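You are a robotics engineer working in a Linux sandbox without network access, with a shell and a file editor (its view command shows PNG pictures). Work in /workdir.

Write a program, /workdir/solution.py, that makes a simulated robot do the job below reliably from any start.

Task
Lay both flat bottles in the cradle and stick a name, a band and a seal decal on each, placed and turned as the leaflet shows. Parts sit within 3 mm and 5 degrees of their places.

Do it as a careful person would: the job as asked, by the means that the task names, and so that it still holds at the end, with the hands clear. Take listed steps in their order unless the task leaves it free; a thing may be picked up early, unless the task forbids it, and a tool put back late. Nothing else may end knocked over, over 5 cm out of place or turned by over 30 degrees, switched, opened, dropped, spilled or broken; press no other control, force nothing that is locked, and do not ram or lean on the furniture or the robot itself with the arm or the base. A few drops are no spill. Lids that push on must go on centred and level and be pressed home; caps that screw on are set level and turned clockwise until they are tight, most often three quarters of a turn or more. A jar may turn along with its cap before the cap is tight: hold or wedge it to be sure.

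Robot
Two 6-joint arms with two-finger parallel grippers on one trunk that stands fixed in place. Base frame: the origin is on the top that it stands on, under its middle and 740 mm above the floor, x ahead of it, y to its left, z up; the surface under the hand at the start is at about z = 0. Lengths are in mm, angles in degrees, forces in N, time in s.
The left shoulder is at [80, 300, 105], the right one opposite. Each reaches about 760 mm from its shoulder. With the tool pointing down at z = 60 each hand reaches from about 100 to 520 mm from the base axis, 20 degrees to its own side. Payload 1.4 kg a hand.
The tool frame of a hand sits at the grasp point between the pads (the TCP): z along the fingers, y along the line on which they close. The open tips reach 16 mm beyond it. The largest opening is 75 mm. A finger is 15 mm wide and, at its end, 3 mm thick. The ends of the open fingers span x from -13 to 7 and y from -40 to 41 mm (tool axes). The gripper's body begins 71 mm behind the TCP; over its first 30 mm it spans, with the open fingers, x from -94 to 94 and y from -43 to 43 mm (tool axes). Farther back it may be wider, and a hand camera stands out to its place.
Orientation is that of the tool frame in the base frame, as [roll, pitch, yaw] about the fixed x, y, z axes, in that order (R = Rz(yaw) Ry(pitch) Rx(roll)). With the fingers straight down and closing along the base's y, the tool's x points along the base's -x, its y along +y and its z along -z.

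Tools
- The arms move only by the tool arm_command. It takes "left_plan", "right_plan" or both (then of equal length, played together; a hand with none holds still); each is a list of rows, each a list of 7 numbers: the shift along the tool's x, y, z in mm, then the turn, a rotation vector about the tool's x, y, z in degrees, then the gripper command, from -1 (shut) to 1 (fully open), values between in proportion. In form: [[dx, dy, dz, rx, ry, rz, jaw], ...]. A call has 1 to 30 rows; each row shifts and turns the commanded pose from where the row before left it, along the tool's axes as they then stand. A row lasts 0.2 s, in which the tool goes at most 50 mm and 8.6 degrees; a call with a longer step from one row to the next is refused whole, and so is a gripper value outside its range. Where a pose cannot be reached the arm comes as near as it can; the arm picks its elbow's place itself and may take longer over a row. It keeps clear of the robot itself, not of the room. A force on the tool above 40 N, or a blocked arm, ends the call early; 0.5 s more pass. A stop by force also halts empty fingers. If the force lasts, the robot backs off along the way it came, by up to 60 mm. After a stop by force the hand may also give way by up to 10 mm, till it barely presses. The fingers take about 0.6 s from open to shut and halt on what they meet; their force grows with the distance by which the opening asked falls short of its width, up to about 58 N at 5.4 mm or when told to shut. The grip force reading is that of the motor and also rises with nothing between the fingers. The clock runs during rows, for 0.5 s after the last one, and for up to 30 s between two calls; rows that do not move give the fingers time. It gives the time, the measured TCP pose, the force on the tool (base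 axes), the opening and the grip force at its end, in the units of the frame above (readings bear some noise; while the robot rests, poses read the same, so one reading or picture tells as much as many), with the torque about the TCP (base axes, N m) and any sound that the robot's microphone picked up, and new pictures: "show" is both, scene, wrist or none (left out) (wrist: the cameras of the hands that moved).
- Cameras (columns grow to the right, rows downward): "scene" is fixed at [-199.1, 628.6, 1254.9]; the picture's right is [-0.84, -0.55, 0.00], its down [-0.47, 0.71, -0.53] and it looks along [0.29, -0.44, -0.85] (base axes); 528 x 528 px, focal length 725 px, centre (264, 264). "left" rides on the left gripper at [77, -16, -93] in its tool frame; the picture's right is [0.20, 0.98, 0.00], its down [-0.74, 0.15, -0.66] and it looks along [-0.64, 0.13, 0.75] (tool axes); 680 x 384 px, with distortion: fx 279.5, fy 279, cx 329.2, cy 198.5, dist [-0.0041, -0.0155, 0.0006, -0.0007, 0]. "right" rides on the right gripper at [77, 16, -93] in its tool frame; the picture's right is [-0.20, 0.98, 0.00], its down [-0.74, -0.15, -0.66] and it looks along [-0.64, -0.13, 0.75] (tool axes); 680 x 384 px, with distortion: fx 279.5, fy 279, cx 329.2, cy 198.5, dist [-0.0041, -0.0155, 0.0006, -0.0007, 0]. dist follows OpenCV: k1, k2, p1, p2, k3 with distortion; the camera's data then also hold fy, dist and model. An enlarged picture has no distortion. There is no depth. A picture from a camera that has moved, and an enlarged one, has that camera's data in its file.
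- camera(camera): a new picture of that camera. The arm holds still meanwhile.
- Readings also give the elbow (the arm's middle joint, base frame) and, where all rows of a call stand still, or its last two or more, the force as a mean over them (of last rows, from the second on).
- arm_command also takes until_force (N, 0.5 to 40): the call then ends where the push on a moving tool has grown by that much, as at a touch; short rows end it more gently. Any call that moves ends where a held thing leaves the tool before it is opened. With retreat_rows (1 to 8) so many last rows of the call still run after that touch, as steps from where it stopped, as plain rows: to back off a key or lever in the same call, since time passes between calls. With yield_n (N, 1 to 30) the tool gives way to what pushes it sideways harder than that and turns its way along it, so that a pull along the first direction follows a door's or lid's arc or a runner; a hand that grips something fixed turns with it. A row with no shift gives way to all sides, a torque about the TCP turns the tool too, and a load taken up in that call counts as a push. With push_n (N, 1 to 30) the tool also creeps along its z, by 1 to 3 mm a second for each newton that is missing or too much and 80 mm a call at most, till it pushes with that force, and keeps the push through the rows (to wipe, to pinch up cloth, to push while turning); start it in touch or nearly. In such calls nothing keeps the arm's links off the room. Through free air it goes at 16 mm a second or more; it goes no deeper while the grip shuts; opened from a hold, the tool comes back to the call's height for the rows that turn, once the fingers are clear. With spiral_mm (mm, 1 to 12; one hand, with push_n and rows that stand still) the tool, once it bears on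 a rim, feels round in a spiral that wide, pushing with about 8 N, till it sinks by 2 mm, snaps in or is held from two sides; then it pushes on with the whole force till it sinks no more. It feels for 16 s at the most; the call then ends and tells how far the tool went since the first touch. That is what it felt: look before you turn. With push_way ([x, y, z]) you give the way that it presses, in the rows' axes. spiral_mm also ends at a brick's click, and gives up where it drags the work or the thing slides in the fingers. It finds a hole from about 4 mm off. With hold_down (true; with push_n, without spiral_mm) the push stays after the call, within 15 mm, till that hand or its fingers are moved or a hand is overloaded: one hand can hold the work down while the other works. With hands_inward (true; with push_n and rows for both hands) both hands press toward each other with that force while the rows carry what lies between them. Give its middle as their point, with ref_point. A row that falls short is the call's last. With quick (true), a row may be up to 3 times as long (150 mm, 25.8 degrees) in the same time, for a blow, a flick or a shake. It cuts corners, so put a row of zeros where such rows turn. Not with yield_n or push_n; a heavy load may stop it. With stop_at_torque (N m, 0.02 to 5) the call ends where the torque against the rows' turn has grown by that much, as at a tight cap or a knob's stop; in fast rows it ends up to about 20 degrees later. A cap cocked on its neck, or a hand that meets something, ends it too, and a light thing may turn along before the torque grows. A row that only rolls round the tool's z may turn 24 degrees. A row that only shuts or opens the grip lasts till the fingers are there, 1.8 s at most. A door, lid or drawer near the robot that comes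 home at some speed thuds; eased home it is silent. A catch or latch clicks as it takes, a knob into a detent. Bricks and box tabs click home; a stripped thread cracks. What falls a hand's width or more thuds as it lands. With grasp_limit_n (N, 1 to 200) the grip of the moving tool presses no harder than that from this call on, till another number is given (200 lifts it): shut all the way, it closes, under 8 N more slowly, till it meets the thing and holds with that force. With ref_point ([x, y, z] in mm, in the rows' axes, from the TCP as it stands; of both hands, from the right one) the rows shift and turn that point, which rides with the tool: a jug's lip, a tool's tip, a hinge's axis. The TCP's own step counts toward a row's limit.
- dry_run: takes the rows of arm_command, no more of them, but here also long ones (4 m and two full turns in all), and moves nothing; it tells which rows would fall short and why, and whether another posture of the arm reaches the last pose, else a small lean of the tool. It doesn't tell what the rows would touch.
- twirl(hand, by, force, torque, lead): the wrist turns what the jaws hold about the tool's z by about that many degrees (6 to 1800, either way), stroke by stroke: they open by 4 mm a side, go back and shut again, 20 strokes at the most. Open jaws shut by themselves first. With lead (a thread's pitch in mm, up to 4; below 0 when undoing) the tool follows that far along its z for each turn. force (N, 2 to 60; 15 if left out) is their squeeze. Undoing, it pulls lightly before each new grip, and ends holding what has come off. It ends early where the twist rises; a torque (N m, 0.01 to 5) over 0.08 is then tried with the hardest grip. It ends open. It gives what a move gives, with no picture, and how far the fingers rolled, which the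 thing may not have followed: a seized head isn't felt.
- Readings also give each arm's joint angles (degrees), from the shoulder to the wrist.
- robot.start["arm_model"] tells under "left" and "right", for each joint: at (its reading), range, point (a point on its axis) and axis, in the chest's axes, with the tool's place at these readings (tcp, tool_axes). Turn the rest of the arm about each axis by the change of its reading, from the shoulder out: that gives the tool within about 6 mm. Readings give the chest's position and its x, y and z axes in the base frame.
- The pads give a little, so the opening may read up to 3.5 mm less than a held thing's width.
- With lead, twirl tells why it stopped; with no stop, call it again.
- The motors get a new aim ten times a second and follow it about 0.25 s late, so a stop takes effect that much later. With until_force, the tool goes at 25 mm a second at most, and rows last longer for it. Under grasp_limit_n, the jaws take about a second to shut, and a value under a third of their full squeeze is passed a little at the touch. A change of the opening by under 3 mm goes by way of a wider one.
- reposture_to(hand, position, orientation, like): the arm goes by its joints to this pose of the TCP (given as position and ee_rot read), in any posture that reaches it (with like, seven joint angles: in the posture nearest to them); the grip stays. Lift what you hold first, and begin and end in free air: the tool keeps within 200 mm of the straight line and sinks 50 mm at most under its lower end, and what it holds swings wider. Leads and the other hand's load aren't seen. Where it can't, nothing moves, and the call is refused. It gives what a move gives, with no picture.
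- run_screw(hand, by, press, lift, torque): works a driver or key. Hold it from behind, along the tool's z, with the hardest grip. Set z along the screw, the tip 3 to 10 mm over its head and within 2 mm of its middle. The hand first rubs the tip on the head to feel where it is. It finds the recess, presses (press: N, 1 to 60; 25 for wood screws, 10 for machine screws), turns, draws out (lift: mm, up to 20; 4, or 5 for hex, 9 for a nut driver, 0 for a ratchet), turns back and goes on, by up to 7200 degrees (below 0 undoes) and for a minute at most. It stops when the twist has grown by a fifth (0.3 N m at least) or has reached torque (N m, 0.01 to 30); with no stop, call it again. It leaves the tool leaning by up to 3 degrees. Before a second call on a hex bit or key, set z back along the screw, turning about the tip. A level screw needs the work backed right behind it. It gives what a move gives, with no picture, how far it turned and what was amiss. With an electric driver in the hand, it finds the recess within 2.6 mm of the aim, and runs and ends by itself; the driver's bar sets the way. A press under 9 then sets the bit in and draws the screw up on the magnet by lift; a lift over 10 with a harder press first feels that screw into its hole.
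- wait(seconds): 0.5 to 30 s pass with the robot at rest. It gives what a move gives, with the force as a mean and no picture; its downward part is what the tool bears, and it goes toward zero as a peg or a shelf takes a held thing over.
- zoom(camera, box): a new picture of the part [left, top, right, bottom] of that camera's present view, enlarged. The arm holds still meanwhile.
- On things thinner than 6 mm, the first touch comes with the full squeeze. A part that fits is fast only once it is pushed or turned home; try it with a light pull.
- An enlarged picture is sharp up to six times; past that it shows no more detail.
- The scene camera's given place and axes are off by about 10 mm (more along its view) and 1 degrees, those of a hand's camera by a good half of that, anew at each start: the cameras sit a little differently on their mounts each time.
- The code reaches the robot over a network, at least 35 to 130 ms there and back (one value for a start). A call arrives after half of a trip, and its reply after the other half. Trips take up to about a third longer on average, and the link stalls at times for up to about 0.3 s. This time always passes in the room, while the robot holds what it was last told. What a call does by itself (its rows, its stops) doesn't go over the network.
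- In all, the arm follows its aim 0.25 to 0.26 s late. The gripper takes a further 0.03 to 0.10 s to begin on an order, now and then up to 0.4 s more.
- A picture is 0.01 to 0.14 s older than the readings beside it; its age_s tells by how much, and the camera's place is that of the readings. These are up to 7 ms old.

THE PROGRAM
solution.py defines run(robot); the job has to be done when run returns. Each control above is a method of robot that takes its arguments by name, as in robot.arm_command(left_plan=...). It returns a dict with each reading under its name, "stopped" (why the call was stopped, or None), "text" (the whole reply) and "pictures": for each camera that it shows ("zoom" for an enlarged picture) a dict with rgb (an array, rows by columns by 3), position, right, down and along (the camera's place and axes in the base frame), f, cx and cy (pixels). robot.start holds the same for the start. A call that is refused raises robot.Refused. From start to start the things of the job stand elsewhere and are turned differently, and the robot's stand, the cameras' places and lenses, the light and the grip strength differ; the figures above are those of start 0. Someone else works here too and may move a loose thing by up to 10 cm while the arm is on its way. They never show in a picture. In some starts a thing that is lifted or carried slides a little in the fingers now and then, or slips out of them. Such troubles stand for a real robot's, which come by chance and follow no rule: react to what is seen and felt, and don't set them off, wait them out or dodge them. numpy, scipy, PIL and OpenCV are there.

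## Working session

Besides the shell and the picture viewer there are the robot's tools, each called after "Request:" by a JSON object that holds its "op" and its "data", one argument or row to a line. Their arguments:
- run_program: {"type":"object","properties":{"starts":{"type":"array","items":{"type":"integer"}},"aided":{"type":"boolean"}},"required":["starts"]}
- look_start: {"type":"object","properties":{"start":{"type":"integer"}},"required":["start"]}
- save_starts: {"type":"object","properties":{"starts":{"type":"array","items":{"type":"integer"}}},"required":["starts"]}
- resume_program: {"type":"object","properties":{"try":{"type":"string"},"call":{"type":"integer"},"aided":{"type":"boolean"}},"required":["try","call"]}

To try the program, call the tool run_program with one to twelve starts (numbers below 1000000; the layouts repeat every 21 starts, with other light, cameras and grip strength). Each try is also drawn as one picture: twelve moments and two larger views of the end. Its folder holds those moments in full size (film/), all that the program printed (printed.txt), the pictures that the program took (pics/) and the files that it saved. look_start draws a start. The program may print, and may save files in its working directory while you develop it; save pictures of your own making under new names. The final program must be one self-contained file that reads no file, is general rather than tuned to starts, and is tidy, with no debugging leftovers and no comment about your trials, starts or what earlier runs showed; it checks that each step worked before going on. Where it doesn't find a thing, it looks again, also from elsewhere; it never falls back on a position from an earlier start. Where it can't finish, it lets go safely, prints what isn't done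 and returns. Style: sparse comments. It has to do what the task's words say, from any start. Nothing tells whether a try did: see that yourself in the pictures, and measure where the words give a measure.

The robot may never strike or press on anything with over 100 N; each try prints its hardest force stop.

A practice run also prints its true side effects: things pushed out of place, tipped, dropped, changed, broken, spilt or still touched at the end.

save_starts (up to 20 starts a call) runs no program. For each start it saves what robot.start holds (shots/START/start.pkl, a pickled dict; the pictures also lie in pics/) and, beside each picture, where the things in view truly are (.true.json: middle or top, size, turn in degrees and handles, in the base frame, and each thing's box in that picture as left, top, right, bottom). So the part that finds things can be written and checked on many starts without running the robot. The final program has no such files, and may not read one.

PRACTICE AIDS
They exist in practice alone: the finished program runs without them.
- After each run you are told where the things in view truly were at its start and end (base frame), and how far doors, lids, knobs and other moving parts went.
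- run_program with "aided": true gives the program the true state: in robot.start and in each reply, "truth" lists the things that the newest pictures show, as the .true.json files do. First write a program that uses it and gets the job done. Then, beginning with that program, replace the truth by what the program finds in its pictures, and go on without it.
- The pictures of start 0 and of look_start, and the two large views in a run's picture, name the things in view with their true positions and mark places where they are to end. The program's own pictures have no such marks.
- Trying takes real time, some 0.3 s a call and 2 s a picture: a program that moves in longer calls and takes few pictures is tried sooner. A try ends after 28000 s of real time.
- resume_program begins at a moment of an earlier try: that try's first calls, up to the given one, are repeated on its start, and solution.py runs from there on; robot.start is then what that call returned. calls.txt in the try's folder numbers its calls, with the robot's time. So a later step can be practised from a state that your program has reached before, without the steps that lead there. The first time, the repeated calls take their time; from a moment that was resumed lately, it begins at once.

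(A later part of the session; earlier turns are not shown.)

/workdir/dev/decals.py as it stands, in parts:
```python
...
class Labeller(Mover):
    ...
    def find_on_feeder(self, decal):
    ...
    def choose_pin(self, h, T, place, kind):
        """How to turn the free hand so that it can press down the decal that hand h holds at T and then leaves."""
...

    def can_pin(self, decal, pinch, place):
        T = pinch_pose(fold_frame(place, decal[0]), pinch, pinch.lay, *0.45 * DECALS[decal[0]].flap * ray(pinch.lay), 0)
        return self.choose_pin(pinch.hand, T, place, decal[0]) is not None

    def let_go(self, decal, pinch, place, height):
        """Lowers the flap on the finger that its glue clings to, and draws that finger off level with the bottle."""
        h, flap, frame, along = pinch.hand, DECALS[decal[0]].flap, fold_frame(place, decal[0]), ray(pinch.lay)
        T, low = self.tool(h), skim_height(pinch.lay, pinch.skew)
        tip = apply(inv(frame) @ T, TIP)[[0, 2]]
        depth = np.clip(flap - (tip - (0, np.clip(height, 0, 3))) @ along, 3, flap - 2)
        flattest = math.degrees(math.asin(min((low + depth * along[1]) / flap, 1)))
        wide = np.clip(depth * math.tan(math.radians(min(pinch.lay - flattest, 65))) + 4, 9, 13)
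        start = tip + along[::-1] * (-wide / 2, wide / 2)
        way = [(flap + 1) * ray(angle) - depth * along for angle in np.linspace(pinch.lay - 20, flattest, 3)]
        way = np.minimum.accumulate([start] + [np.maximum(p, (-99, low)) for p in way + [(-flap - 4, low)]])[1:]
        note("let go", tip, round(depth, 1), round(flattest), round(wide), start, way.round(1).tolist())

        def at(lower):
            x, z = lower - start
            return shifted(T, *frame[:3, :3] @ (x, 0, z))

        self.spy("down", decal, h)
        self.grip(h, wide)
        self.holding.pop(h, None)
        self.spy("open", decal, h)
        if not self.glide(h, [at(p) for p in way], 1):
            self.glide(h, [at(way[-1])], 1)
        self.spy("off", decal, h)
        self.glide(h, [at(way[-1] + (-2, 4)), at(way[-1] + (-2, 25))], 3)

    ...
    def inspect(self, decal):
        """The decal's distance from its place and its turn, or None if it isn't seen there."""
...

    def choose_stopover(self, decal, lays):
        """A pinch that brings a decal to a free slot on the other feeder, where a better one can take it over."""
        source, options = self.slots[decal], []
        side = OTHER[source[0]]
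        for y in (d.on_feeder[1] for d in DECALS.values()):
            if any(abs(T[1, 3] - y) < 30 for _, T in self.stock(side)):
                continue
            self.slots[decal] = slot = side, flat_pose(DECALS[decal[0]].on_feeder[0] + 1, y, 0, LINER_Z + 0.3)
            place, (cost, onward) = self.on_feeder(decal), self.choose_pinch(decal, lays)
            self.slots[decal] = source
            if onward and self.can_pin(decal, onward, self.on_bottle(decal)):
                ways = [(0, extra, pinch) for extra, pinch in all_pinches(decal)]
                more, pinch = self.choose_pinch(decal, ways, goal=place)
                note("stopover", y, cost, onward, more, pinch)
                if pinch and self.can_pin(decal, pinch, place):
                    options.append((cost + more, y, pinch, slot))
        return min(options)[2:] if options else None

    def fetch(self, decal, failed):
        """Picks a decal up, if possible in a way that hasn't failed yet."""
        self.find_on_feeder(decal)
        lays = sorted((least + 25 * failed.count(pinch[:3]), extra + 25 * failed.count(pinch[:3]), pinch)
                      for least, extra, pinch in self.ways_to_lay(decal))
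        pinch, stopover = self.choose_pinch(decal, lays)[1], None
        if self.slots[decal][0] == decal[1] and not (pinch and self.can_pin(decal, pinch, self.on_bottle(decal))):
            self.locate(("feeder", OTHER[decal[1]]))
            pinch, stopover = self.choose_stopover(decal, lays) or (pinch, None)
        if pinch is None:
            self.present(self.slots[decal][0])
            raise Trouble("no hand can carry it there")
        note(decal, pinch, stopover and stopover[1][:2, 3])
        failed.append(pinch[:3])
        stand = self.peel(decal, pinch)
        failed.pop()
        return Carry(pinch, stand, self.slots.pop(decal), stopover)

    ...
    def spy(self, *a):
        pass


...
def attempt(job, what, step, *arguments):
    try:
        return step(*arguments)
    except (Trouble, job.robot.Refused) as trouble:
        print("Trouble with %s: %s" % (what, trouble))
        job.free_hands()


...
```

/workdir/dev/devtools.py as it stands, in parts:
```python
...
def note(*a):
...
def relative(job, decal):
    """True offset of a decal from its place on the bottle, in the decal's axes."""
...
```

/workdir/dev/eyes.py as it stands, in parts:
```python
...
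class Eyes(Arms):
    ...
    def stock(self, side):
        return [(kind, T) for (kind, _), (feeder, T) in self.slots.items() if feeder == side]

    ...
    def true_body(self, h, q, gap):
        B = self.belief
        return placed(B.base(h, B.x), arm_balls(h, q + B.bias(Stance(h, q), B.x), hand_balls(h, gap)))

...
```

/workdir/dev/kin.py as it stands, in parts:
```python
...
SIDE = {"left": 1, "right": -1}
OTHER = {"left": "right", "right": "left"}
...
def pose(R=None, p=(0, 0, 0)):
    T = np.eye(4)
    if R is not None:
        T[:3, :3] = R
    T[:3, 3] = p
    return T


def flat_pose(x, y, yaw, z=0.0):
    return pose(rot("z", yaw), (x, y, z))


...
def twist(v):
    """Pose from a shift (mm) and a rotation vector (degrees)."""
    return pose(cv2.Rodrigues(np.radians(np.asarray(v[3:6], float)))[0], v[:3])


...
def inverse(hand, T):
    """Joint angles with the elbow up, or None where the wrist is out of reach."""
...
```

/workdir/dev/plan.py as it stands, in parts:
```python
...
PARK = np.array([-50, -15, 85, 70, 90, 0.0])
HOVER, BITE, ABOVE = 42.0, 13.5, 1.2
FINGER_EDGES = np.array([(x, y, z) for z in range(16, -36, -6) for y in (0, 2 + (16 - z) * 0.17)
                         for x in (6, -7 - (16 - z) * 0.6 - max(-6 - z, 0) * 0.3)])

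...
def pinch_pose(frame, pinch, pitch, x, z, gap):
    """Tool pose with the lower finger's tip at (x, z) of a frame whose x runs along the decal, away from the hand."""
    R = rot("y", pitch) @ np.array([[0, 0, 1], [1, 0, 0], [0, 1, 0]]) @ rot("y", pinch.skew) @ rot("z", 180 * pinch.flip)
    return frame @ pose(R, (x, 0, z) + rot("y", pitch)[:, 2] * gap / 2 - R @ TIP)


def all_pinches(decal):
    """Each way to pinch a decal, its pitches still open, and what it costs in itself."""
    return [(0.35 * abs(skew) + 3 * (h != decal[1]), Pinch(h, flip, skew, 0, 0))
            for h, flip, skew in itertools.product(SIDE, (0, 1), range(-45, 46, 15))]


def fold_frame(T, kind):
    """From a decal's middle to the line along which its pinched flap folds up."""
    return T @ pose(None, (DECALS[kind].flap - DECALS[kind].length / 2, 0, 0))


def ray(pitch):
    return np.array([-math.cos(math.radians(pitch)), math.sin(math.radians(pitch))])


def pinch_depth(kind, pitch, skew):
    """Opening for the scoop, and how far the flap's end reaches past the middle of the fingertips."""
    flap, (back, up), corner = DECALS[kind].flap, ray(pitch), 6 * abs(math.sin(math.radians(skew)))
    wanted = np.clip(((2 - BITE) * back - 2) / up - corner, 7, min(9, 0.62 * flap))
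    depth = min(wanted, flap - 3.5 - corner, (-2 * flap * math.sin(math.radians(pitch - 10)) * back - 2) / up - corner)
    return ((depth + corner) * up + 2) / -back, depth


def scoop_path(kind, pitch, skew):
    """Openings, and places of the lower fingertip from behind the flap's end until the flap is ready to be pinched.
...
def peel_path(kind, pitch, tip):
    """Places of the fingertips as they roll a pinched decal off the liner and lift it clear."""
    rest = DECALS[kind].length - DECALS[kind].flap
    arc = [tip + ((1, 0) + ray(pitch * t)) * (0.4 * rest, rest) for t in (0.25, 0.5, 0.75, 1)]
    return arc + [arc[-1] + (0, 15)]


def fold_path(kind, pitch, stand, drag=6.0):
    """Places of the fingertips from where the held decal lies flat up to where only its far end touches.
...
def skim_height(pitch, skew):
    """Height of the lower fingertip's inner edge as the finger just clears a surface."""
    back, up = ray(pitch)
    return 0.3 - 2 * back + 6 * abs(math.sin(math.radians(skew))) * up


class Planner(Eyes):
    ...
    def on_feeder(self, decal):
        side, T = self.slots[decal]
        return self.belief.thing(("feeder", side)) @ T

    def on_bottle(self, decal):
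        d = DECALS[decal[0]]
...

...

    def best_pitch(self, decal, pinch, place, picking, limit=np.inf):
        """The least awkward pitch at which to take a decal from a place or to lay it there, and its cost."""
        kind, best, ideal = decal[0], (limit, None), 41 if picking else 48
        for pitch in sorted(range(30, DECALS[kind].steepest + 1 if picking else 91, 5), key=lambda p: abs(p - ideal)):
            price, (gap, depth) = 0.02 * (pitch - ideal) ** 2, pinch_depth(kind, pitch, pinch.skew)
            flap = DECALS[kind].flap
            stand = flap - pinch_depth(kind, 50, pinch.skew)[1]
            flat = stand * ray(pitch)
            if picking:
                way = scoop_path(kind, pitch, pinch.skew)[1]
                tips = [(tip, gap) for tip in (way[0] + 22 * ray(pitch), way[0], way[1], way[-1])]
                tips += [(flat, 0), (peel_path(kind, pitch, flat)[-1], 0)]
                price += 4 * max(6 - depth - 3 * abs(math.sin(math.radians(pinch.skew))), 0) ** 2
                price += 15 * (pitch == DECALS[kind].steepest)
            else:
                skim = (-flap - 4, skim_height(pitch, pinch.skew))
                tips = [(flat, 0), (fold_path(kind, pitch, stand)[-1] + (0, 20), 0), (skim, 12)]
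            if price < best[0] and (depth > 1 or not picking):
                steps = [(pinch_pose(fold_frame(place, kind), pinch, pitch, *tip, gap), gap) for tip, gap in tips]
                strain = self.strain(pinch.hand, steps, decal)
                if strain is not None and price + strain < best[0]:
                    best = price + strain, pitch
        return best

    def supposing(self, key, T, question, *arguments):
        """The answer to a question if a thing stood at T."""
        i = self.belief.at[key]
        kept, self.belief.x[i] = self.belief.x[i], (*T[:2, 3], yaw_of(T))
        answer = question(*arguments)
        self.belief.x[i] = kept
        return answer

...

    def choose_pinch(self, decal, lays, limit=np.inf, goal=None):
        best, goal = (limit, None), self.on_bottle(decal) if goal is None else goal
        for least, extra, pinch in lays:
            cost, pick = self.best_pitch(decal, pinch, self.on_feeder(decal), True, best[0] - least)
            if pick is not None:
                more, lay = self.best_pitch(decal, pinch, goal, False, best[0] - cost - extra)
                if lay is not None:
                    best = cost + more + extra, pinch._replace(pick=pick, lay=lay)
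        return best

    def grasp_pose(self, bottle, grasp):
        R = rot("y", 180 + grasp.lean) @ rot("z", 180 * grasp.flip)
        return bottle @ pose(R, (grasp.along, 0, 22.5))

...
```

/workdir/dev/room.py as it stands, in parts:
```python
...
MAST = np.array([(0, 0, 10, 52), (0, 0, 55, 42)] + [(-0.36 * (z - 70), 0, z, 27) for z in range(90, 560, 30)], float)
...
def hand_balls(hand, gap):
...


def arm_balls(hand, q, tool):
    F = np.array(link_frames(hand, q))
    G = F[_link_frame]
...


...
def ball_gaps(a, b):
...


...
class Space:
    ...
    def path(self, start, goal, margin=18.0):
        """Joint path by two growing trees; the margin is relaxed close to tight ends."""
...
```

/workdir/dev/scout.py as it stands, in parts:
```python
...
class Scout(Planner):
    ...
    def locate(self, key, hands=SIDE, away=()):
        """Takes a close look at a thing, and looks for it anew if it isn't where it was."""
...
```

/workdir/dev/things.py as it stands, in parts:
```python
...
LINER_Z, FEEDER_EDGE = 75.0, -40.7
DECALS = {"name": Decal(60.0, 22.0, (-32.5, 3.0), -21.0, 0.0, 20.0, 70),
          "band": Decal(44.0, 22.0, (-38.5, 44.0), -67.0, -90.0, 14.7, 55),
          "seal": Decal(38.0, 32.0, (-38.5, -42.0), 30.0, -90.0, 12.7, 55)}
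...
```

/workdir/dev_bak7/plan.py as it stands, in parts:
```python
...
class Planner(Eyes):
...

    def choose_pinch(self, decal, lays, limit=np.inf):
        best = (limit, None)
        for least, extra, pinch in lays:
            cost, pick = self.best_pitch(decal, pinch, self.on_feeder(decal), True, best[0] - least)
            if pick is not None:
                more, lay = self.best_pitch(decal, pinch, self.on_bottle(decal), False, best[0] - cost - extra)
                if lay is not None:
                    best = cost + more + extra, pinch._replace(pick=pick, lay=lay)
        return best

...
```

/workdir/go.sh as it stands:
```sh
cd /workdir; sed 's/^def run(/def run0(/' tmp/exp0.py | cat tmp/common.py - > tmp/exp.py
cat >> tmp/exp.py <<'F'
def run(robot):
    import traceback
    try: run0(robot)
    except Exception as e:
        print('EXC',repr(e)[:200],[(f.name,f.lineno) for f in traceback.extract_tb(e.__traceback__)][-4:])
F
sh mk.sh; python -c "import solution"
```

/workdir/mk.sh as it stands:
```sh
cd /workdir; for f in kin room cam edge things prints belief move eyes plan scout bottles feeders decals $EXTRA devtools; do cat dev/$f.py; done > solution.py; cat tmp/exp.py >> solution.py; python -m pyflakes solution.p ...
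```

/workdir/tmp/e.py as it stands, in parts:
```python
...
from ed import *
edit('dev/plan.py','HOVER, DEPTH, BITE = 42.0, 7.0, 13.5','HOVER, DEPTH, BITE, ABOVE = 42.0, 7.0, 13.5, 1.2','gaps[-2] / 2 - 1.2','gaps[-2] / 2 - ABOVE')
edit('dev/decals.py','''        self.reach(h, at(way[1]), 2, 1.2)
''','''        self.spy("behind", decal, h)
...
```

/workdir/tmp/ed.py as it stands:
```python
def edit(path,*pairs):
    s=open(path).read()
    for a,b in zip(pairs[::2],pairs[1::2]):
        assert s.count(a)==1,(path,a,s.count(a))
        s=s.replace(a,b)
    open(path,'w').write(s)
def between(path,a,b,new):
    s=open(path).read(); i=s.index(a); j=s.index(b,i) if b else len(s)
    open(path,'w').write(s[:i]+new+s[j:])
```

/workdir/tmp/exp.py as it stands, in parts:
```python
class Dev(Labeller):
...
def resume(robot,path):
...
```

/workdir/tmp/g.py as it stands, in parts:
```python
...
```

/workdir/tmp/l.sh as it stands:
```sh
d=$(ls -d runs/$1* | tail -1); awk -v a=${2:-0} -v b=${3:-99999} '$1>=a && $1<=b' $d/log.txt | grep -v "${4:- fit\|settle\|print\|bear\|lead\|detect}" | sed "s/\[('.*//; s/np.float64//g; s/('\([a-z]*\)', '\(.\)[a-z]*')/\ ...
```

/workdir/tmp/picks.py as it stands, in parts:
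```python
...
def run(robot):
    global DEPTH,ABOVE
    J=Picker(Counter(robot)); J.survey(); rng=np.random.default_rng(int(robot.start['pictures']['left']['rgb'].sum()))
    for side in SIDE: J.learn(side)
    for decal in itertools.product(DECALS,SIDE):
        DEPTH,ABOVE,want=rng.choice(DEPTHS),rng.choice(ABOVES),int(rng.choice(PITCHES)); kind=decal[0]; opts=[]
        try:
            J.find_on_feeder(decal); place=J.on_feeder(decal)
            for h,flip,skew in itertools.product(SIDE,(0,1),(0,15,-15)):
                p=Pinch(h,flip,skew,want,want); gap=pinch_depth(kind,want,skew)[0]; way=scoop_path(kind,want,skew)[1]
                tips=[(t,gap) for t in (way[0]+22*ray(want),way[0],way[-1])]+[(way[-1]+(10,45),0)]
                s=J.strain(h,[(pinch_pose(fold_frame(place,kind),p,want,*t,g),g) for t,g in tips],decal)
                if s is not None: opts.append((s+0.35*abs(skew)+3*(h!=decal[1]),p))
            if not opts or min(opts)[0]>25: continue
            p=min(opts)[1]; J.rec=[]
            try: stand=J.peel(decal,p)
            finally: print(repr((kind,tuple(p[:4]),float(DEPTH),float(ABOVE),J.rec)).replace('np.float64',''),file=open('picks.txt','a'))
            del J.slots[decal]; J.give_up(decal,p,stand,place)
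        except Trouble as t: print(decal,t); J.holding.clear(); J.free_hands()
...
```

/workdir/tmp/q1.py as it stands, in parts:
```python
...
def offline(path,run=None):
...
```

```bash
cd /workdir; python - <<'E'
import sys; sys.path.insert(0,'tmp')
from ed import *
f='dev/plan.py'
between(f,'''    def best_pitch(self''','''    def supposing(''','''    def pitch_cost(self, decal, pinch, place, picking, pitch, limit=np.inf):
        """How awkward it is to take a decal from a place, or to lay it there, at a pitch; infinite beyond the limit."""
        kind, flap, (gap, depth) = decal[0], DECALS[decal[0]].flap, pinch_depth(decal[0], pitch, pinch.skew)
        price, stand = 0.02 * (pitch - IDEAL_PITCH[picking]) ** 2, flap - pinch_depth(kind, 50, pinch.skew)[1]
        flat = stand * ray(pitch)
        if picking:
            way = scoop_path(kind, pitch, pinch.skew)[1]
            tips = [(tip, gap) for tip in (way[0] + 22 * ray(pitch), way[0], way[1], way[-1])]
            tips += [(flat, 0), (peel_path(kind, pitch, flat)[-1], 0)]
            price += 4 * max(6 - depth - 3 * abs(math.sin(math.radians(pinch.skew))), 0) ** 2
            price += 15 * (pitch == DECALS[kind].steepest)
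        else:
            skim = (-flap - 4, skim_height(pitch, pinch.skew))
            tips = [(flat, 0), (fold_path(kind, pitch, stand)[-1] + (0, 20), 0), (skim, 12)]
        if price >= limit or picking and depth <= 1:
            return np.inf
        steps = [(pinch_pose(fold_frame(place, kind), pinch, pitch, *tip, gap), gap) for tip, gap in tips]
        strain = self.strain(pinch.hand, steps, decal)
        return np.inf if strain is None else price + strain

    def best_pitch(self, decal, pinch, place, picking, limit=np.inf):
        best, steepest = (limit, None), DECALS[decal[0]].steepest if picking else 90
        for pitch in sorted(range(30, steepest + 1, 5), key=lambda p: abs(p - IDEAL_PITCH[picking])):
            cost = self.pitch_cost(decal, pinch, place, picking, pitch, best[0])
            if cost < best[0]:
                best = cost, pitch
        return best

''')
edit(f,'''HOVER, BITE, ABOVE = 42.0, 13.5, 1.2
''','''HOVER, BITE, ABOVE = 42.0, 13.5, 1.2
IDEAL_PITCH = (48, 41)  # of the fingers, for laying a decal and for picking it
''',
'''    def choose_pinch(self, decal, lays, limit=np.inf, goal=None):
        best, goal = (limit, None), self.on_bottle(decal) if goal is None else goal
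''','''    def choose_pinch(self, decal, lays, limit=np.inf):
        best = (limit, None)
''','''self.best_pitch(decal, pinch, goal, False, best[0] - cost - extra)''','''self.best_pitch(decal, pinch, self.on_bottle(decal), False, best[0] - cost - extra)''',
'''    def grasp_pose(self''','''    def ways_to_carry(self, decal, goal, failed):
        """All pinches that take a decal from its feeder to a place, each with its cost, the best first."""
        options = []
        for extra, pinch in all_pinches(decal):
            cost, pick = self.best_pitch(decal, pinch, self.on_feeder(decal), True)
            cost += extra + 25 * failed.count(pinch[:3])
            for lay in range(35, 91, 5) if pick else ():
                options.append((cost + self.pitch_cost(decal, pinch, goal, False, lay), pinch._replace(pick=pick, lay=lay)))
        return sorted(option for option in options if option[0] < np.inf)

    def grasp_pose(self''')
f='dev/decals.py'
between(f,'''    def can_pin(self''','''    def let_go(''','''    def first_pinned(self, ways, kind, place):
        """The first of these ways to lay a decal that leaves the free hand room to hold it down."""
        for cost, pinch in ways[:30]:
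            T = pinch_pose(fold_frame(place, kind), pinch, pinch.lay, *0.45 * DECALS[kind].flap * ray(pinch.lay), 0)
            if cost < ways[0][0] + 40 and self.choose_pin(pinch.hand, T, place, kind) is not None:
                return cost, pinch
        return np.inf, None

''')
between(f,'''    def choose_stopover(self''','''        if pinch is None:
            self.present''','''    def choose_stopover(self, decal, failed):
        """A pinch that brings a decal to a free slot on the other feeder, where a better one can take it over."""
        source, goal, options = self.slots[decal], self.on_bottle(decal), []
        side = OTHER[source[0]]
        for y in (d.on_feeder[1] for d in DECALS.values()):
            if all(abs(T[1, 3] - y) > 30 for _, T in self.stock(side)):
                self.slots[decal] = slot = side, flat_pose(DECALS[decal[0]].on_feeder[0] + 1, y, 0, LINER_Z + 0.3)
                place, onward = self.on_feeder(decal), self.first_pinned(self.ways_to_carry(decal, goal, []), decal[0], goal)
                self.slots[decal] = source
                cost, pinch = self.first_pinned(self.ways_to_carry(decal, place, failed), decal[0], place)
                note("stopover", y, onward, cost, pinch)
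                if onward[1] and pinch:
                    options.append((cost + onward[0], y, pinch, slot))
        return min(options)[2:] if options else None

    def fetch(self, decal, failed):
        """Picks a decal up, if possible in a way that hasn't failed yet."""
        self.find_on_feeder(decal)
        ways = self.ways_to_carry(decal, self.on_bottle(decal), failed)
        pinch, stopover = self.first_pinned(ways, decal[0], self.on_bottle(decal))[1], None
        if pinch is None and self.slots[decal][0] == decal[1]:
            self.locate(("feeder", OTHER[decal[1]]))
            pinch, stopover = self.choose_stopover(decal, failed) or (None, None)
        pinch = pinch or ways and ways[0][1]
''')
edit(f,'''        if pinch is None:
            self.present''','''        if not pinch:
            self.present''','''note(decal, pinch, stopover and''','''note(decal, ways and ways[0][0], pinch, stopover and''')
E
sh go.sh; cat > tmp/q22.py <<'E'
import sys,time; sys.path.insert(0,'/workdir/tmp')
from q1 import *
S.note=lambda *a: a[0]!='pin' and print('   ',*a)
for run in sys.argv[1:]:
  for name,decal in (('nameright',('band','left')),('bandright',('seal','left'))):
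    J=offline('runs/%s/%s.pkl'%(run,name)); t=time.time(); goal=J.on_bottle(decal)
    ways=J.ways_to_carry(decal,goal,[]); print(run,decal,len(ways),ways[0],J.first_pinned(ways,decal[0],goal),time.time()-t)
    r=J.choose_stopover(decal,[]); print('->',r and (r[0],r[1][1][:2,3]),time.time()-t)
E
python tmp/q22.py 124_start36 124_start49 | sed 's/np.float64//g; s/\(\.[0-9]\)[0-9]*/\1/g; s/Pinch(hand=//g' | cut -c1-200
```

```text
124_start36 ('band', 'left') 1 ((52.1), 'right', flip=1, skew=0, pick=35, lay=90)) (inf, None) 1.2
    stopover 3.0 (0.1, 'left', flip=0, skew=0, pick=40, lay=50)) 14.0 'right', flip=1, skew=30, pick=45, lay=45)
-> ('right', flip=1, skew=30, pick=45, lay=45), array([-37.5,   3. ])) 4.5
124_start36 ('seal', 'left') 5 ((42.7), 'right', flip=1, skew=0, pick=40, lay=90)) (inf, None) 4.2
    stopover 3.0 (2.9, 'left', flip=1, skew=0, pick=30, lay=50)) 6.9 'left', flip=0, skew=-15, pick=50, lay=50)
    stopover 44.0 (0.1, 'left', flip=1, skew=0, pick=40, lay=50)) 6.9 'left', flip=0, skew=-15, pick=50, lay=50)
-> ('left', flip=0, skew=-15, pick=50, lay=50), array([-37.5,  44. ])) 15.6
124_start49 ('band', 'left') 2 ((64.8), 'right', flip=1, skew=0, pick=55, lay=85)) (inf, None) 2.1
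    stopover 3.0 ((0.8), 'left', flip=0, skew=0, pick=40, lay=50)) 42.3 'right', flip=1, skew=30, pick=55, lay=40)
-> ('right', flip=1, skew=30, pick=55, lay=40), array([-37.5,   3. ])) 8.0
124_start49 ('seal', 'left') 8 ((44.7), 'right', flip=0, skew=30, pick=45, lay=75)) (inf, None) 6.9
    stopover 3.0 (2.5, 'left', flip=1, skew=0, pick=30, lay=50)) 28.5 'right', flip=1, skew=45, pick=50, lay=50)
    stopover 44.0 (0.1, 'left', flip=1, skew=0, pick=40, lay=50)) 28.5 'right', flip=1, skew=45, pick=50, lay=50)
-> ('right', flip=1, skew=45, pick=50, lay=50), array([-37.5,  44. ])) 18.3
```

```bash
cd /workdir; grep CHECK runs/124_start{36,49}/log.txt | grep nameright; cat > tmp/exp0.py <<'E'
def run(robot):
    s=36 if abs(robot.start['t']-T36)<3 else 49
    J=resume(robot,'/workdir/runs/124_start%d/nameright.pkl'%s)
    J.spy=lambda tag,decal,h: Dev.spy(J,tag,decal,h) if tag in ('shut','aside','pinned','off') else None
    for decal in (('band','left'),('seal','left')):
        attempt(J,str(decal),J.stick,decal); J.inspect(decal); print(decal,J.robot.n,relative(J,decal))
E
echo "T36=$(grep 'CHECKPOINT nameright' runs/124_start36/log.txt | awk '{print $6}')" >> tmp/exp0.py; sh go.sh
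```

```text
runs/124_start36/log.txt:338 CHECKPOINT nameright 338 t 565.1
runs/124_start49/log.txt:357 CHECKPOINT nameright 357 t 656.0
```

Request:
{"op": "resume_program", "data": {
  "try": "124_start36",
  "call": 338,
  "aided": true
}}

```text
start 36: the program ran to its end; ended at 724 s after 100 calls; force stops 0; side effects: dc band is still touched; picture: runs/131_start36/film.png
truly, at the start (base frame, mm): flat red bottle middle [211.0, 353.0, 17.0], turned -115.0 degrees; band decal middle [122.0, 204.0, 75.0], turned 30.0 degrees; name decal middle [147.0, 171.0, 75.0], turned -60.0 degrees; blue seal decal middle [164.0, 129.0, 75.0], turned 30.0 degrees; flat red bottle middle [288.0, -381.0, 17.0], turned -120.0 degrees; band decal middle [292.0, -177.0, 75.0], turned -5.0 degrees; name decal middle [294.0, -218.0, 75.0], turned -95.0 degrees; green seal decal middle [284.0, -262.0, 75.0], turned -5.0 degrees; decal feeder middle [326.0, -224.0, 38.0], turned -95.0 degrees; name decal carton middle [560.0, -390.0, 35.0], turned -87.0 degrees; decal feeder middle [177.0, 184.0, 38.0], turned -60.0 degrees; decal squeegee middle [315.0, -60.0, 30.0], turned -90.0 degrees; leaflet middle [496.0, -4.0, 133.0], turned -91.0 degrees; seal decal carton middle [550.0, -565.0, 35.0], turned -95.0 degrees
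truly, at the end (base frame, mm): flat red bottle middle [168.0, 8.0, 43.0], turned -90.0 degrees; band decal middle [102.0, 6.0, 66.0], turned -90.0 degrees; name decal middle [148.0, 8.0, 60.0], turned -90.0 degrees; blue seal decal middle [164.0, 129.0, 75.0], turned 30.0 degrees; flat red bottle middle [167.0, -128.0, 43.0], turned -90.0 degrees; band decal middle [315.0, -188.0, 75.0], turned -35.0 degrees; name decal middle [145.0, -127.0, 60.0], turned -91.0 degrees; decal feeder middle [177.0, 184.0, 38.0], turned -60.0 degrees; decal squeegee middle [315.0, -60.0, 30.0], turned -90.0 degrees; decal feeder middle [321.0, -246.0, 38.0], turned -125.0 degrees; leaflet middle [496.0, -4.0, 133.0], turned -91.0 degrees
EXC AttributeError("Can't get local object 'run0.<locals>.<lambda>'") [('stick', 2366), ('lay', 2168), ('snapshot', 2526), ('dump', 2476)]
```

Request:
{"op": "resume_program", "data": {
  "try": "124_start49",
  "call": 357,
  "aided": true
}}

```text
start 49: the program ran to its end; ended at 857 s after 120 calls; force stops 0; side effects: dc band is still touched; picture: runs/132_start49/film.png
truly, at the start (base frame, mm): flat red bottle middle [345.0, 309.0, 17.0], turned -59.0 degrees; band decal middle [83.0, 162.0, 75.0], turned 35.0 degrees; name decal middle [112.0, 132.0, 75.0], turned -55.0 degrees; blue seal decal middle [133.0, 92.0, 75.0], turned 35.0 degrees; flat red bottle middle [247.0, -464.0, 17.0], turned -61.0 degrees; band decal middle [207.0, -276.0, 75.0], turned 37.0 degrees; name decal middle [237.0, -305.0, 75.0], turned -53.0 degrees; green seal decal middle [259.0, -344.0, 75.0], turned 37.0 degrees; decal feeder middle [264.0, -287.0, 38.0], turned -53.0 degrees; name decal carton middle [560.0,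 -390.0, 35.0], turned -87.0 degrees; decal squeegee middle [315.0, -60.0, 30.0], turned -90.0 degrees; decal feeder middle [140.0, 148.0, 38.0], turned -55.0 degrees; leaflet middle [485.0, -1.0, 133.0], turned -97.0 degrees; seal decal carton middle [550.0, -565.0, 35.0], turned -95.0 degrees
truly, at the end (base frame, mm): flat red bottle middle [169.0, 8.0, 43.0], turned -90.0 degrees; band decal middle [103.0, 6.0, 66.0], turned -90.0 degrees; name decal middle [148.0, 8.0, 60.0], turned -90.0 degrees; blue seal decal middle [133.0, 92.0, 75.0], turned 35.0 degrees; flat red bottle middle [167.0, -128.0, 43.0], turned -90.0 degrees; band decal middle [331.0, -234.0, 75.0], turned -37.0 degrees; name decal middle [147.0, -127.0, 60.0], turned -90.0 degrees; green seal decal middle [279.0, -302.0, 75.0], turned -37.0 degrees; decal feeder middle [140.0, 148.0, 38.0], turned -55.0 degrees; decal squeegee middle [315.0, -60.0, 30.0], turned -90.0 degrees; decal feeder middle [335.0, -292.0, 38.0], turned -127.0 degrees; leaflet middle [485.0, -1.0, 133.0], turned -97.0 degrees
EXC AttributeError("Can't get local object 'run0.<locals>.<lambda>'") [('stick', 2366), ('lay', 2168), ('snapshot', 2526), ('dump', 2476)]
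```

```bash
cd /workdir; sed -i '/J.spy=lambda/d' tmp/exp0.py; sed -i 's/    J=resume(robot,\(.*\))$/    J=resume(robot,\1); J.__class__=Few/' tmp/exp0.py; cat >> tmp/exp0.py <<'E'
class Few(Dev):
    def spy(self,tag,decal,h):
        if tag in ('shut','aside','pinned','off'): Dev.spy(self,tag,decal,h)
E
sh go.sh; for r in 131 132; do sh tmp/l.sh $r 0 999 ' fit\|print\|lead\|try\|settle\|pin 0\|loose' | cut -c1-150; done
```

```text
342 seat error left [ 0.46 -0.18 0. 0.19]
345 measure r band-l 0.96 [0.14 0.09 0.07] 1.0 true None 
347 pin 79 ((8.261737294468766), (12, 300, 0, (16.538262705531235), 17.071480016273114, 0.0))
347 pin 1 ((31.108500945550297), (48, 90, 300, (8.294250274821202), 45.152963526386806, (0.40550244074299613)))
347 stopover 3.0 (0.1, Pinch(hand='left', flip=0, skew=0, pick=40, lay=50)) 14.0 Pinch(hand='right', flip=1, skew=30, pick=45, lay=45)
347 band-l 52.60936800856091 Pinch(hand='right', flip=1, skew=30, pick=45, lay=45) [-37.5 3. ]
366 spy shut ([126, 209, 82], 29.0, 16) gap 0.0 tip [116.3 201.8 85.2] F [-0.7, 0.1, 0.5]
366 stand [0.23 9.89] 6.8357005954120345
368 measure r band-l 0.2 [0. 0. 0.] 0.0 true None 
382 spy aside ([295, -225, 81], -36.0, 1) gap 0.0 tip [ 282.9 -215.6 81.1] F [-0.1, 0.4, -0.4]
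382 pin 1 ((31.64475038249865), (48, 90, 300, (8.110900745203814), 45.15178879586493, (1.1113022554049188)))
391 bear [-0.3, 1.0, 10.9] [-0.8 3.9 -6.6 1.5 -0.3 0.1]
392 spy pinned ([295, -225, 80], -36.0, 0) gap 0.0 tip [ 283. -216. 80.8] F [0.0, -0.9, 0.1]
392 let go [-4.52 5.47] 7.6 39 9 [-7.7 2.28] [[-8.8, 2.3], [-8.8, 2.3], [-8.8, 2.3], [-18.7, 2.3]]
395 spy off ([293, -224, 75], -36.0, 0) gap 10.1 tip [ 273.7 -210. 80.5] F [0.5, -0.4, 0.1]
403 measure r band-l 0.98 [ 1.99 -0.36 -0.55] 1.0 true None 
403 pin 79 ((8.272528447169588), (12, 300, 0, (16.527471552830413), 17.022287769191536, 0.0))
403 band-l 0.1 Pinch(hand='left', flip=0, skew=0, pick=40, lay=50) None
421 spy shut ([296, -226, 81], -37.0, 7) gap 0.3 tip [ 284.9 -219.1 81. ] F [-1.7, 0.2, -0.2]
421 stand [-3.25 5.73] 6.1719199946580225
423 measure l band-l 0.32 [-20.15 18.95 0.41] 1.0 true None 
425 lookout 22.085704043413877
436 bear [0.3, -2.5, 4.7] [ 2.5 1.3 -1.1 0.6 -0.6 -0.1]
438 measure r band-l 0.88 [-0.81 0.44 -0.34] 0.4 true ([2.0, 1.0], 0, 66.0, 0) 
361 seat error left [ 0.88 -0.41 0. 0.17]
364 measure r band-l 0.63 [0.4 0.13 0.03] 1.0 true None 
366 pin 71 ((15.741040086640476), (24, 330, 30, (19.41077719890489), 18.4412667689748, (11.103634571090726)))
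366 pin 1 ((26.83206837653611), (48, 90, 300, (12.410276202673323), 34.05500810857518, (0.08468915841886115)))
366 stopover 3.0 ((0.8771510089987004), Pinch(hand='left', flip=0, skew=0, pick=40, lay=50)) 42.48579560577299 Pinch(hand='right', flip=1, skew=30, pi
366 band-l 65.18619666143543 Pinch(hand='right', flip=1, skew=30, pick=55, lay=40) [-37.5 3. ]
395 spy shut ([87, 164, 81], 36.0, 10) gap 0.0 tip [ 75. 155.9 81.2] F [-0.4, 0.2, 0.8]
395 stand [-3.08 5.95] 6.6374909104492845
397 measure r band-l 0.15 [0. 0. 0.] 0.0 true None 
414 spy aside ([309, -270, 80], -37.0, 0) gap 0.0 tip [ 296.7 -259.8 80.2] F [-1.0, -0.8, 0.9]
414 pin 1 ((27.621481637165893), (48, 90, 300, (12.01361821413984), 34.046942583521535, (0.8701997026114583)))
424 bear [-0.3, 0.2, 10.7] [-0.1 2.5 -6.5 1.1 0.2 0.1]
425 spy pinned ([309, -269, 80], -37.0, 0) gap 0.0 tip [ 296.7 -259.8 80.4] F [0.0, 0.5, 1.5]
425 let go [-4.86 5.13] 7.7 36 9 [-7.75 1.68] [[-8.9, 1.7], [-8.9, 1.7], [-8.9, 1.7], [-18.7, 1.7]]
428 spy off ([307, -269, 75], -37.0, 0) gap 10.0 tip [ 287.3 -253.3 78.8] F [1.2, -0.3, -0.7]
436 measure r band-l 0.84 [ 1.48 -0.59 0.49] 1.0 true None 
436 pin 71 ((15.69542293238051), (24, 330, 30, (19.420907642957975), 18.41982121031559, (11.032661150676965)))
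436 band-l 0.45953418132537255 Pinch(hand='left', flip=0, skew=0, pick=40, lay=50) None
455 spy shut ([309, -272, 81], -37.0, 9) gap 0.0 tip [ 299.8 -265.2 80. ] F [-0.3, -0.7, 0.8]
455 stand [-0.62 4.68] 3.4809354750447983
457 measure l band-l 0.29 [-19.05 18.73 -0.79] 1.0 true None 
459 lookout 26.829751162508234
475 bear [-0.5, 0.3, 7.5] [-0.8 1. -1.9 0.4 0.3 -0.1]
477 measure r band-l 0.86 [0.05 0.52 0.18] 0.5 true ([2.0, 1.0], 0, 66.0, 0) 
```

Request:
{"op": "resume_program", "data": {
  "try": "124_start36",
  "call": 338,
  "aided": true
}}

```text
start 36: the program ran to its end; ended at 1109 s after 320 calls; force stops 0; side effects: none; picture: runs/133_start36/film.png
truly, at the start (base frame, mm): flat red bottle middle [211.0, 353.0, 17.0], turned -115.0 degrees; band decal middle [122.0, 204.0, 75.0], turned 30.0 degrees; name decal middle [147.0, 171.0, 75.0], turned -60.0 degrees; blue seal decal middle [164.0, 129.0, 75.0], turned 30.0 degrees; flat red bottle middle [288.0, -381.0, 17.0], turned -120.0 degrees; band decal middle [292.0, -177.0, 75.0], turned -5.0 degrees; name decal middle [294.0, -218.0, 75.0], turned -95.0 degrees; green seal decal middle [284.0, -262.0, 75.0], turned -5.0 degrees; decal feeder middle [326.0, -224.0, 38.0], turned -95.0 degrees; name decal carton middle [560.0, -390.0, 35.0], turned -87.0 degrees; decal feeder middle [177.0, 184.0, 38.0], turned -60.0 degrees; decal squeegee middle [315.0, -60.0, 30.0], turned -90.0 degrees; leaflet middle [496.0, -4.0, 133.0], turned -91.0 degrees; seal decal carton middle [550.0, -565.0, 35.0], turned -95.0 degrees
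truly, at the end (base frame, mm): flat red bottle middle [168.0, 9.0, 43.0], turned -90.0 degrees; band decal middle [101.0, 10.0, 60.0], turned -90.0 degrees; name decal middle [148.0, 9.0, 60.0], turned -90.0 degrees; blue seal decal middle [198.0, 8.0, 60.0], turned -90.0 degrees; flat red bottle middle [167.0, -128.0, 43.0], turned -90.0 degrees; band decal middle [315.0, -188.0, 75.0], turned -35.0 degrees; name decal middle [145.0, -127.0, 60.0], turned -91.0 degrees; green seal decal middle [265.0, -258.0, 75.0], turned -35.0 degrees; decal squeegee middle [315.0, -60.0, 30.0], turned -90.0 degrees; decal feeder middle [177.0, 184.0, 38.0], turned -60.0 degrees; decal feeder middle [321.0, -246.0, 38.0], turned -125.0 degrees; leaflet middle [496.0, -4.0, 133.0], turned -91.0 degrees
('band', 'left') 477 ([-1.0, 0.0], 0, 60.0, 0)
480 TROUBLE ('seal', 'left') the right arm was stopped on its way
481 TROUBLE ('seal', 'left') the right arm was stopped on its way
482 TROUBLE ('seal', 'left') the right arm was stopped on its way
488 TROUBLE ('seal', 'left') the left arm was stopped on its way
499 TROUBLE ('seal', 'left') the left arm was stopped on its way
504 TROUBLE ('seal', 'left') the left arm was stopped on its way
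('seal', 'left') 658 ([1.0, 0.0], 0, 60.0, 0)
```

Request:
{"op": "resume_program", "data": {
  "try": "124_start49",
  "call": 357,
  "aided": true
}}

```text
start 49: the program ran to its end; ended at 1193 s after 300 calls; force stops 0; side effects: none; picture: runs/134_start49/film.png
truly, at the start (base frame, mm): flat red bottle middle [345.0, 309.0, 17.0], turned -59.0 degrees; band decal middle [83.0, 162.0, 75.0], turned 35.0 degrees; name decal middle [112.0, 132.0, 75.0], turned -55.0 degrees; blue seal decal middle [133.0, 92.0, 75.0], turned 35.0 degrees; flat red bottle middle [247.0, -464.0, 17.0], turned -61.0 degrees; band decal middle [207.0, -276.0, 75.0], turned 37.0 degrees; name decal middle [237.0, -305.0, 75.0], turned -53.0 degrees; green seal decal middle [259.0, -344.0, 75.0], turned 37.0 degrees; decal feeder middle [264.0, -287.0, 38.0], turned -53.0 degrees; name decal carton middle [560.0, -390.0, 35.0], turned -87.0 degrees; decal squeegee middle [315.0, -60.0, 30.0], turned -90.0 degrees; decal feeder middle [140.0, 148.0, 38.0], turned -55.0 degrees; leaflet middle [485.0, -1.0, 133.0], turned -97.0 degrees; seal decal carton middle [550.0, -565.0, 35.0], turned -95.0 degrees
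truly, at the end (base frame, mm): flat red bottle middle [169.0, 9.0, 43.0], turned -90.0 degrees; band decal middle [101.0, 10.0, 60.0], turned -90.0 degrees; name decal middle [148.0, 9.0, 60.0], turned -90.0 degrees; blue seal decal middle [199.0, 8.0, 60.0], turned -90.0 degrees; flat red bottle middle [167.0, -128.0, 43.0], turned -90.0 degrees; band decal middle [331.0, -234.0, 75.0], turned -37.0 degrees; name decal middle [147.0, -127.0, 60.0], turned -90.0 degrees; green seal decal middle [278.0, -303.0, 75.0], turned -37.0 degrees; decal squeegee middle [315.0, -60.0, 30.0], turned -90.0 degrees; decal feeder middle [140.0, 148.0, 38.0], turned -55.0 degrees; leaflet middle [485.0, -1.0, 133.0], turned -97.0 degrees; decal feeder middle [334.0, -292.0, 38.0], turned -127.0 degrees
('band', 'left') 501 ([-1.0, -1.0], 0, 60.0, 0)
('seal', 'left') 657 ([1.0, 0.0], 0, 60.0, 0)
```

```bash
cd /workdir; sh tmp/l.sh 133 470 510 ' fit\|print\|lead\|try\|settle\|pin 0\|loose' | cut -c1-190; grep -h TEXT runs/13[34]*/log.txt | sed 's/^[0-9]* //' | cut -c1-90 | sort | uniq -c | sort -rn | head; grep "^(47[89],\|^(480," runs/133*/args.txt | cut -c1-300
```

```text
472 bear [0.8, -0.4, 14.6] [-0.3 0.3 -0.7 0. 0.1 -0.1]
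477 measure r band-l 0.86 [-0.89 0.17 0.32] 1.0 true ([-1.0, 0.0], 0, 60.0, 0) 
479 seat error left [-0.4 0.47 0. -0.26]
480 TEXT the right forearm leant on something, up to 9 N
480 stopped: 85.3] left_ee_rot: [-179.9, 39.8, -130.6] left_ft_force: [1.1, 1.3, -0.7] left_moment: [0.02, -0.02, -0.03] le
480 TROUBLE seal-l the right arm was stopped on its way
481 TEXT the right forearm leant on something, up to 20 N
481 stopped: 77.5] left_ee_rot: [-179.9, 38.2, -130.5] left_ft_force: [1.8, 3.3, 1.1] left_moment: [-0.01, 0.01, -0.01] lef
481 TROUBLE seal-l the right arm was stopped on its way
482 TEXT the right forearm leant on something, up to 19 N
482 stopped: 87.5] left_ee_rot: [-179.9, 40.3, -130.6] left_ft_force: [0.1, 0.7, 0.2] left_moment: [-0.01, -0.03, -0.03] le
482 TROUBLE seal-l the right arm was stopped on its way
488 TEXT the left forearm leant on something, up to 8 N
488 stopped: 83.9] left_ee_rot: [-179.8, 39.6, -130.9] left_ft_force: [0.5, 0.5, -0.3] left_moment: [0.07, -0.05, -0.02] le
488 TROUBLE seal-l the left arm was stopped on its way
498 TEXT the right forearm leant on something, up to 5 N
498 stopped: 50.1] left_ee_rot: [179.9, 41.9, -129.6] left_ft_force: [-1.2, -0.4, -1.8] left_moment: [0.04, 0.0, 0.02] left
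499 TEXT left hand out of reach, approached as far as the arm can: row 7 (row 7: the arm would meet the other arm; short by 9.0 mm and 2.0 degrees)
499 TEXT the left forearm leant on something, up to 24 N
499 stopped: 7 (row 7: the arm would meet the other arm; short by 9.0 mm and 2.0 degrees) right_position: [178.9, 141.8, 21
499 TROUBLE seal-l the left arm was stopped on its way
500 TEXT the left forearm leant on something, up to 19 N
500 stopped: 10.2] left_ee_rot: [177.9, 41.0, -128.2] left_ft_force: [1.7, 1.7, -0.4] left_moment: [0.02, -0.04, -0.02] lef
501 TEXT the left forearm leant on something, up to 17 N
501 stopped: 30.7] left_ee_rot: [178.0, 42.2, -128.1] left_ft_force: [-0.5, -0.4, -0.8] left_moment: [-0.01, -0.04, 0.02] l
502 TEXT the left forearm leant on something, up to 13 N
502 stopped: 46.8] left_ee_rot: [178.1, 43.2, -128.1] left_ft_force: [-0.2, -0.4, -0.4] left_moment: [0.02, -0.03, 0.03] le
503 TEXT the left forearm leant on something, up to 8 N
503 stopped: 65.5] left_ee_rot: [178.2, 43.9, -128.0] left_ft_force: [-0.2, -0.3, -1.9] left_moment: [0.05, 0.02, 0.0] left
504 TEXT the left forearm leant on something, up to 10 N
504 stopped: 79.7] left_ee_rot: [179.3, 37.6, -130.2] left_ft_force: [0.2, 1.5, 0.8] left_moment: [0.01, 0.02, 0.02] left_f
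504 TROUBLE seal-l the left arm was stopped on its way
505 TEXT the left forearm leant on something, up to 6 N
505 stopped: 99.1] left_ee_rot: [179.3, 39.8, -130.1] left_ft_force: [0.1, -0.5, -2.5] left_moment: [0.02, 0.0, 0.03] left_
      2 TEXT the left forearm leant on something, up to 8 N
      1 TEXT the right forearm leant on something, up to 9 N
      1 TEXT the right forearm leant on something, up to 5 N
      1 TEXT the right forearm leant on something, up to 20 N
      1 TEXT the right forearm leant on something, up to 19 N
      1 TEXT the left forearm leant on something, up to 6 N
      1 TEXT the left forearm leant on something, up to 24 N
      1 TEXT the left forearm leant on something, up to 19 N
      1 TEXT the left forearm leant on something, up to 17 N
      1 TEXT the left forearm leant on something, up to 13 N
(478, 'arm_command', {'right_plan': [[2.4, -0.5, 0.9, 4.16, -1.71, -3.14, -1.0], [2.5, 0.4, 0.3, 4.34, -1.18, -3.15, -1.0], [2.4, 1.4, -0.3, 4.46, -0.64, -3.15, -1.0], [2.3, 2.3, -1.0, 4.5, -0.08, -3.15, -1.0], [-0.0, -0.0, -0.0, 0.0, -0.0, -0.0, -1.0]]})
(479, 'camera', {'camera': 'right'})
(480, 'arm_command', {'right_plan': [[5.0, -25.7, -3.3, 1.62, -2.47, 0.42, -1.0], [5.4, -25.1, -2.9, 1.81, -2.36, 0.34, -1.0], [5.7, -24.5, -2.5, 2.01, -2.24, 0.24, -1.0], [6.1, -23.6, -2.1, 2.17, -2.12, 0.14, -1.0], [5.9, -21.0, -1.6, 2.15, -1.85, 0.02, -1.0], [6.2, -20.1, -1.3, 2.28, -1.72, -0.07,
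```

```bash
cd /workdir; cat > tmp/q24.py <<'E'
import sys,time; sys.path.insert(0,'/workdir/tmp')
from q1 import *
def track(path):
    T={}
    for l in open(path):
        n,k,kw=eval(l)
        if k=='reposture_to': T[kw['hand']]=pose(Rotation.from_euler('xyz',kw['orientation'],degrees=True).as_matrix(),kw['position'])
        if k=='arm_command':
            for h in SIDE:
                if h in T:
                    for i,r in enumerate(kw.get(h+'_plan',[])):
                        T[h]=T[h]@twist(np.array(r[:6]))
                        if len(T)==2: yield n,i,h,{g:inverse(g,T[g]) for g in T}
if __name__=='__main__':
  J=offline('runs/124_start36/nameright.pkl')
  for n,i,h,q in track('runs/133_start36/args.txt'):
    if n==480 and i%2==0:
        out=[]
        for true in (0,1):
            b={g:J.true_body(g,q[g],0) if true else arm_balls(g,q[g],hand_balls(g,0)) for g in q}
            d=np.linalg.norm(b['right'][:,None,:3]-b['left'][None,:,:3],axis=2)-b['right'][:,3:]-b['left'][:,3]
            a,c=np.unravel_index(d.argmin(),d.shape); out+=[a,c,d.min().round()]
        print(i,q['right'].round(),out,ball_gaps(b['right'][2:],MAST).min().round(),b['right'][a].round(),b['left'][c].round())
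  print(q['left'])
E
python tmp/q24.py | sed 's/np.\(int\|float\)64//g'; sed -n '/^479 /,/^483 /p' runs/133*/calls.txt; ls runs/133*/film
```

```text
0 [ 88.   8. 100.  55. 125. -94.] [(15), (7), (92.0), (15), (7), (97.0)] 62.0 [ 55. 110. 300.  33.] [  4. 269. 360.  48.]
2 [ 86.  14.  87.  58. 119. -98.] [(15), (7), (60.0), (15), (7), (66.0)] 96.0 [ 72. 140. 336.  33.] [  4. 269. 360.  48.]
4 [  84.   20.   74.   60.  114. -102.] [(15), (7), (46.0), (15), (7), (55.0)] 122.0 [ 89. 164. 369.  33.] [  4. 269. 360.  48.]
6 [  82.   25.   62.   62.  109. -105.] [(15), (7), (51.0), (15), (7), (60.0)] 136.0 [106. 180. 398.  33.] [  4. 269. 360.  48.]
8 [  82.   29.   57.   63.  105. -108.] [(15), (7), (48.0), (15), (7), (58.0)] 135.0 [116. 195. 393.  33.] [  4. 269. 360.  48.]
10 [  82.   31.   58.   63.  104. -109.] [(15), (7), (42.0), (15), (7), (51.0)] 130.0 [117. 202. 375.  33.] [  4. 269. 360.  48.]
[-50.01 -15.01  85.01  69.99  89.99  -0.01]
479 813.2 s camera
480 817.2 s arm_command
481 819.0 s arm_command
482 821.5 s arm_command
483 822.8 s arm_command
00_564s.png
01_595s.png
02_630s.png
03_705s.png
04_743s.png
05_783s.png
06_825s.png
07_869s.png
08_916s.png
09_1023s.png
10_1077s.png
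11_1109s.png
```

```bash
cd /workdir; python tmp/g.py 1 1.6 runs/133*/film/06_825s.png; grep "^(48[0-3]," runs/133*/args.txt | python -c "
import sys,numpy as np
for l in sys.stdin:
    n,k,kw=eval(l); print(n,k,[(h,len(v),np.sum(v,0).round()) for h,v in kw.items() if 'plan' in h] or kw)"
```

```text
480 arm_command [('right_plan', 11, array([  27., -166.,   17.,   13.,  -19.,   -3.,  -11.]))]
481 arm_command [('right_plan', 3, array([-12.,  -1.,  14.,  -5.,  -3.,   0.,  -3.]))]
482 arm_command [('right_plan', 6, array([-31.,  13.,   4.,   3.,   1.,  -8.,  -6.]))]
483 arm_command [('left_plan', 4, array([-10.,   0.,  -8.,   0.,  -0.,   0.,  -3.]))]
```

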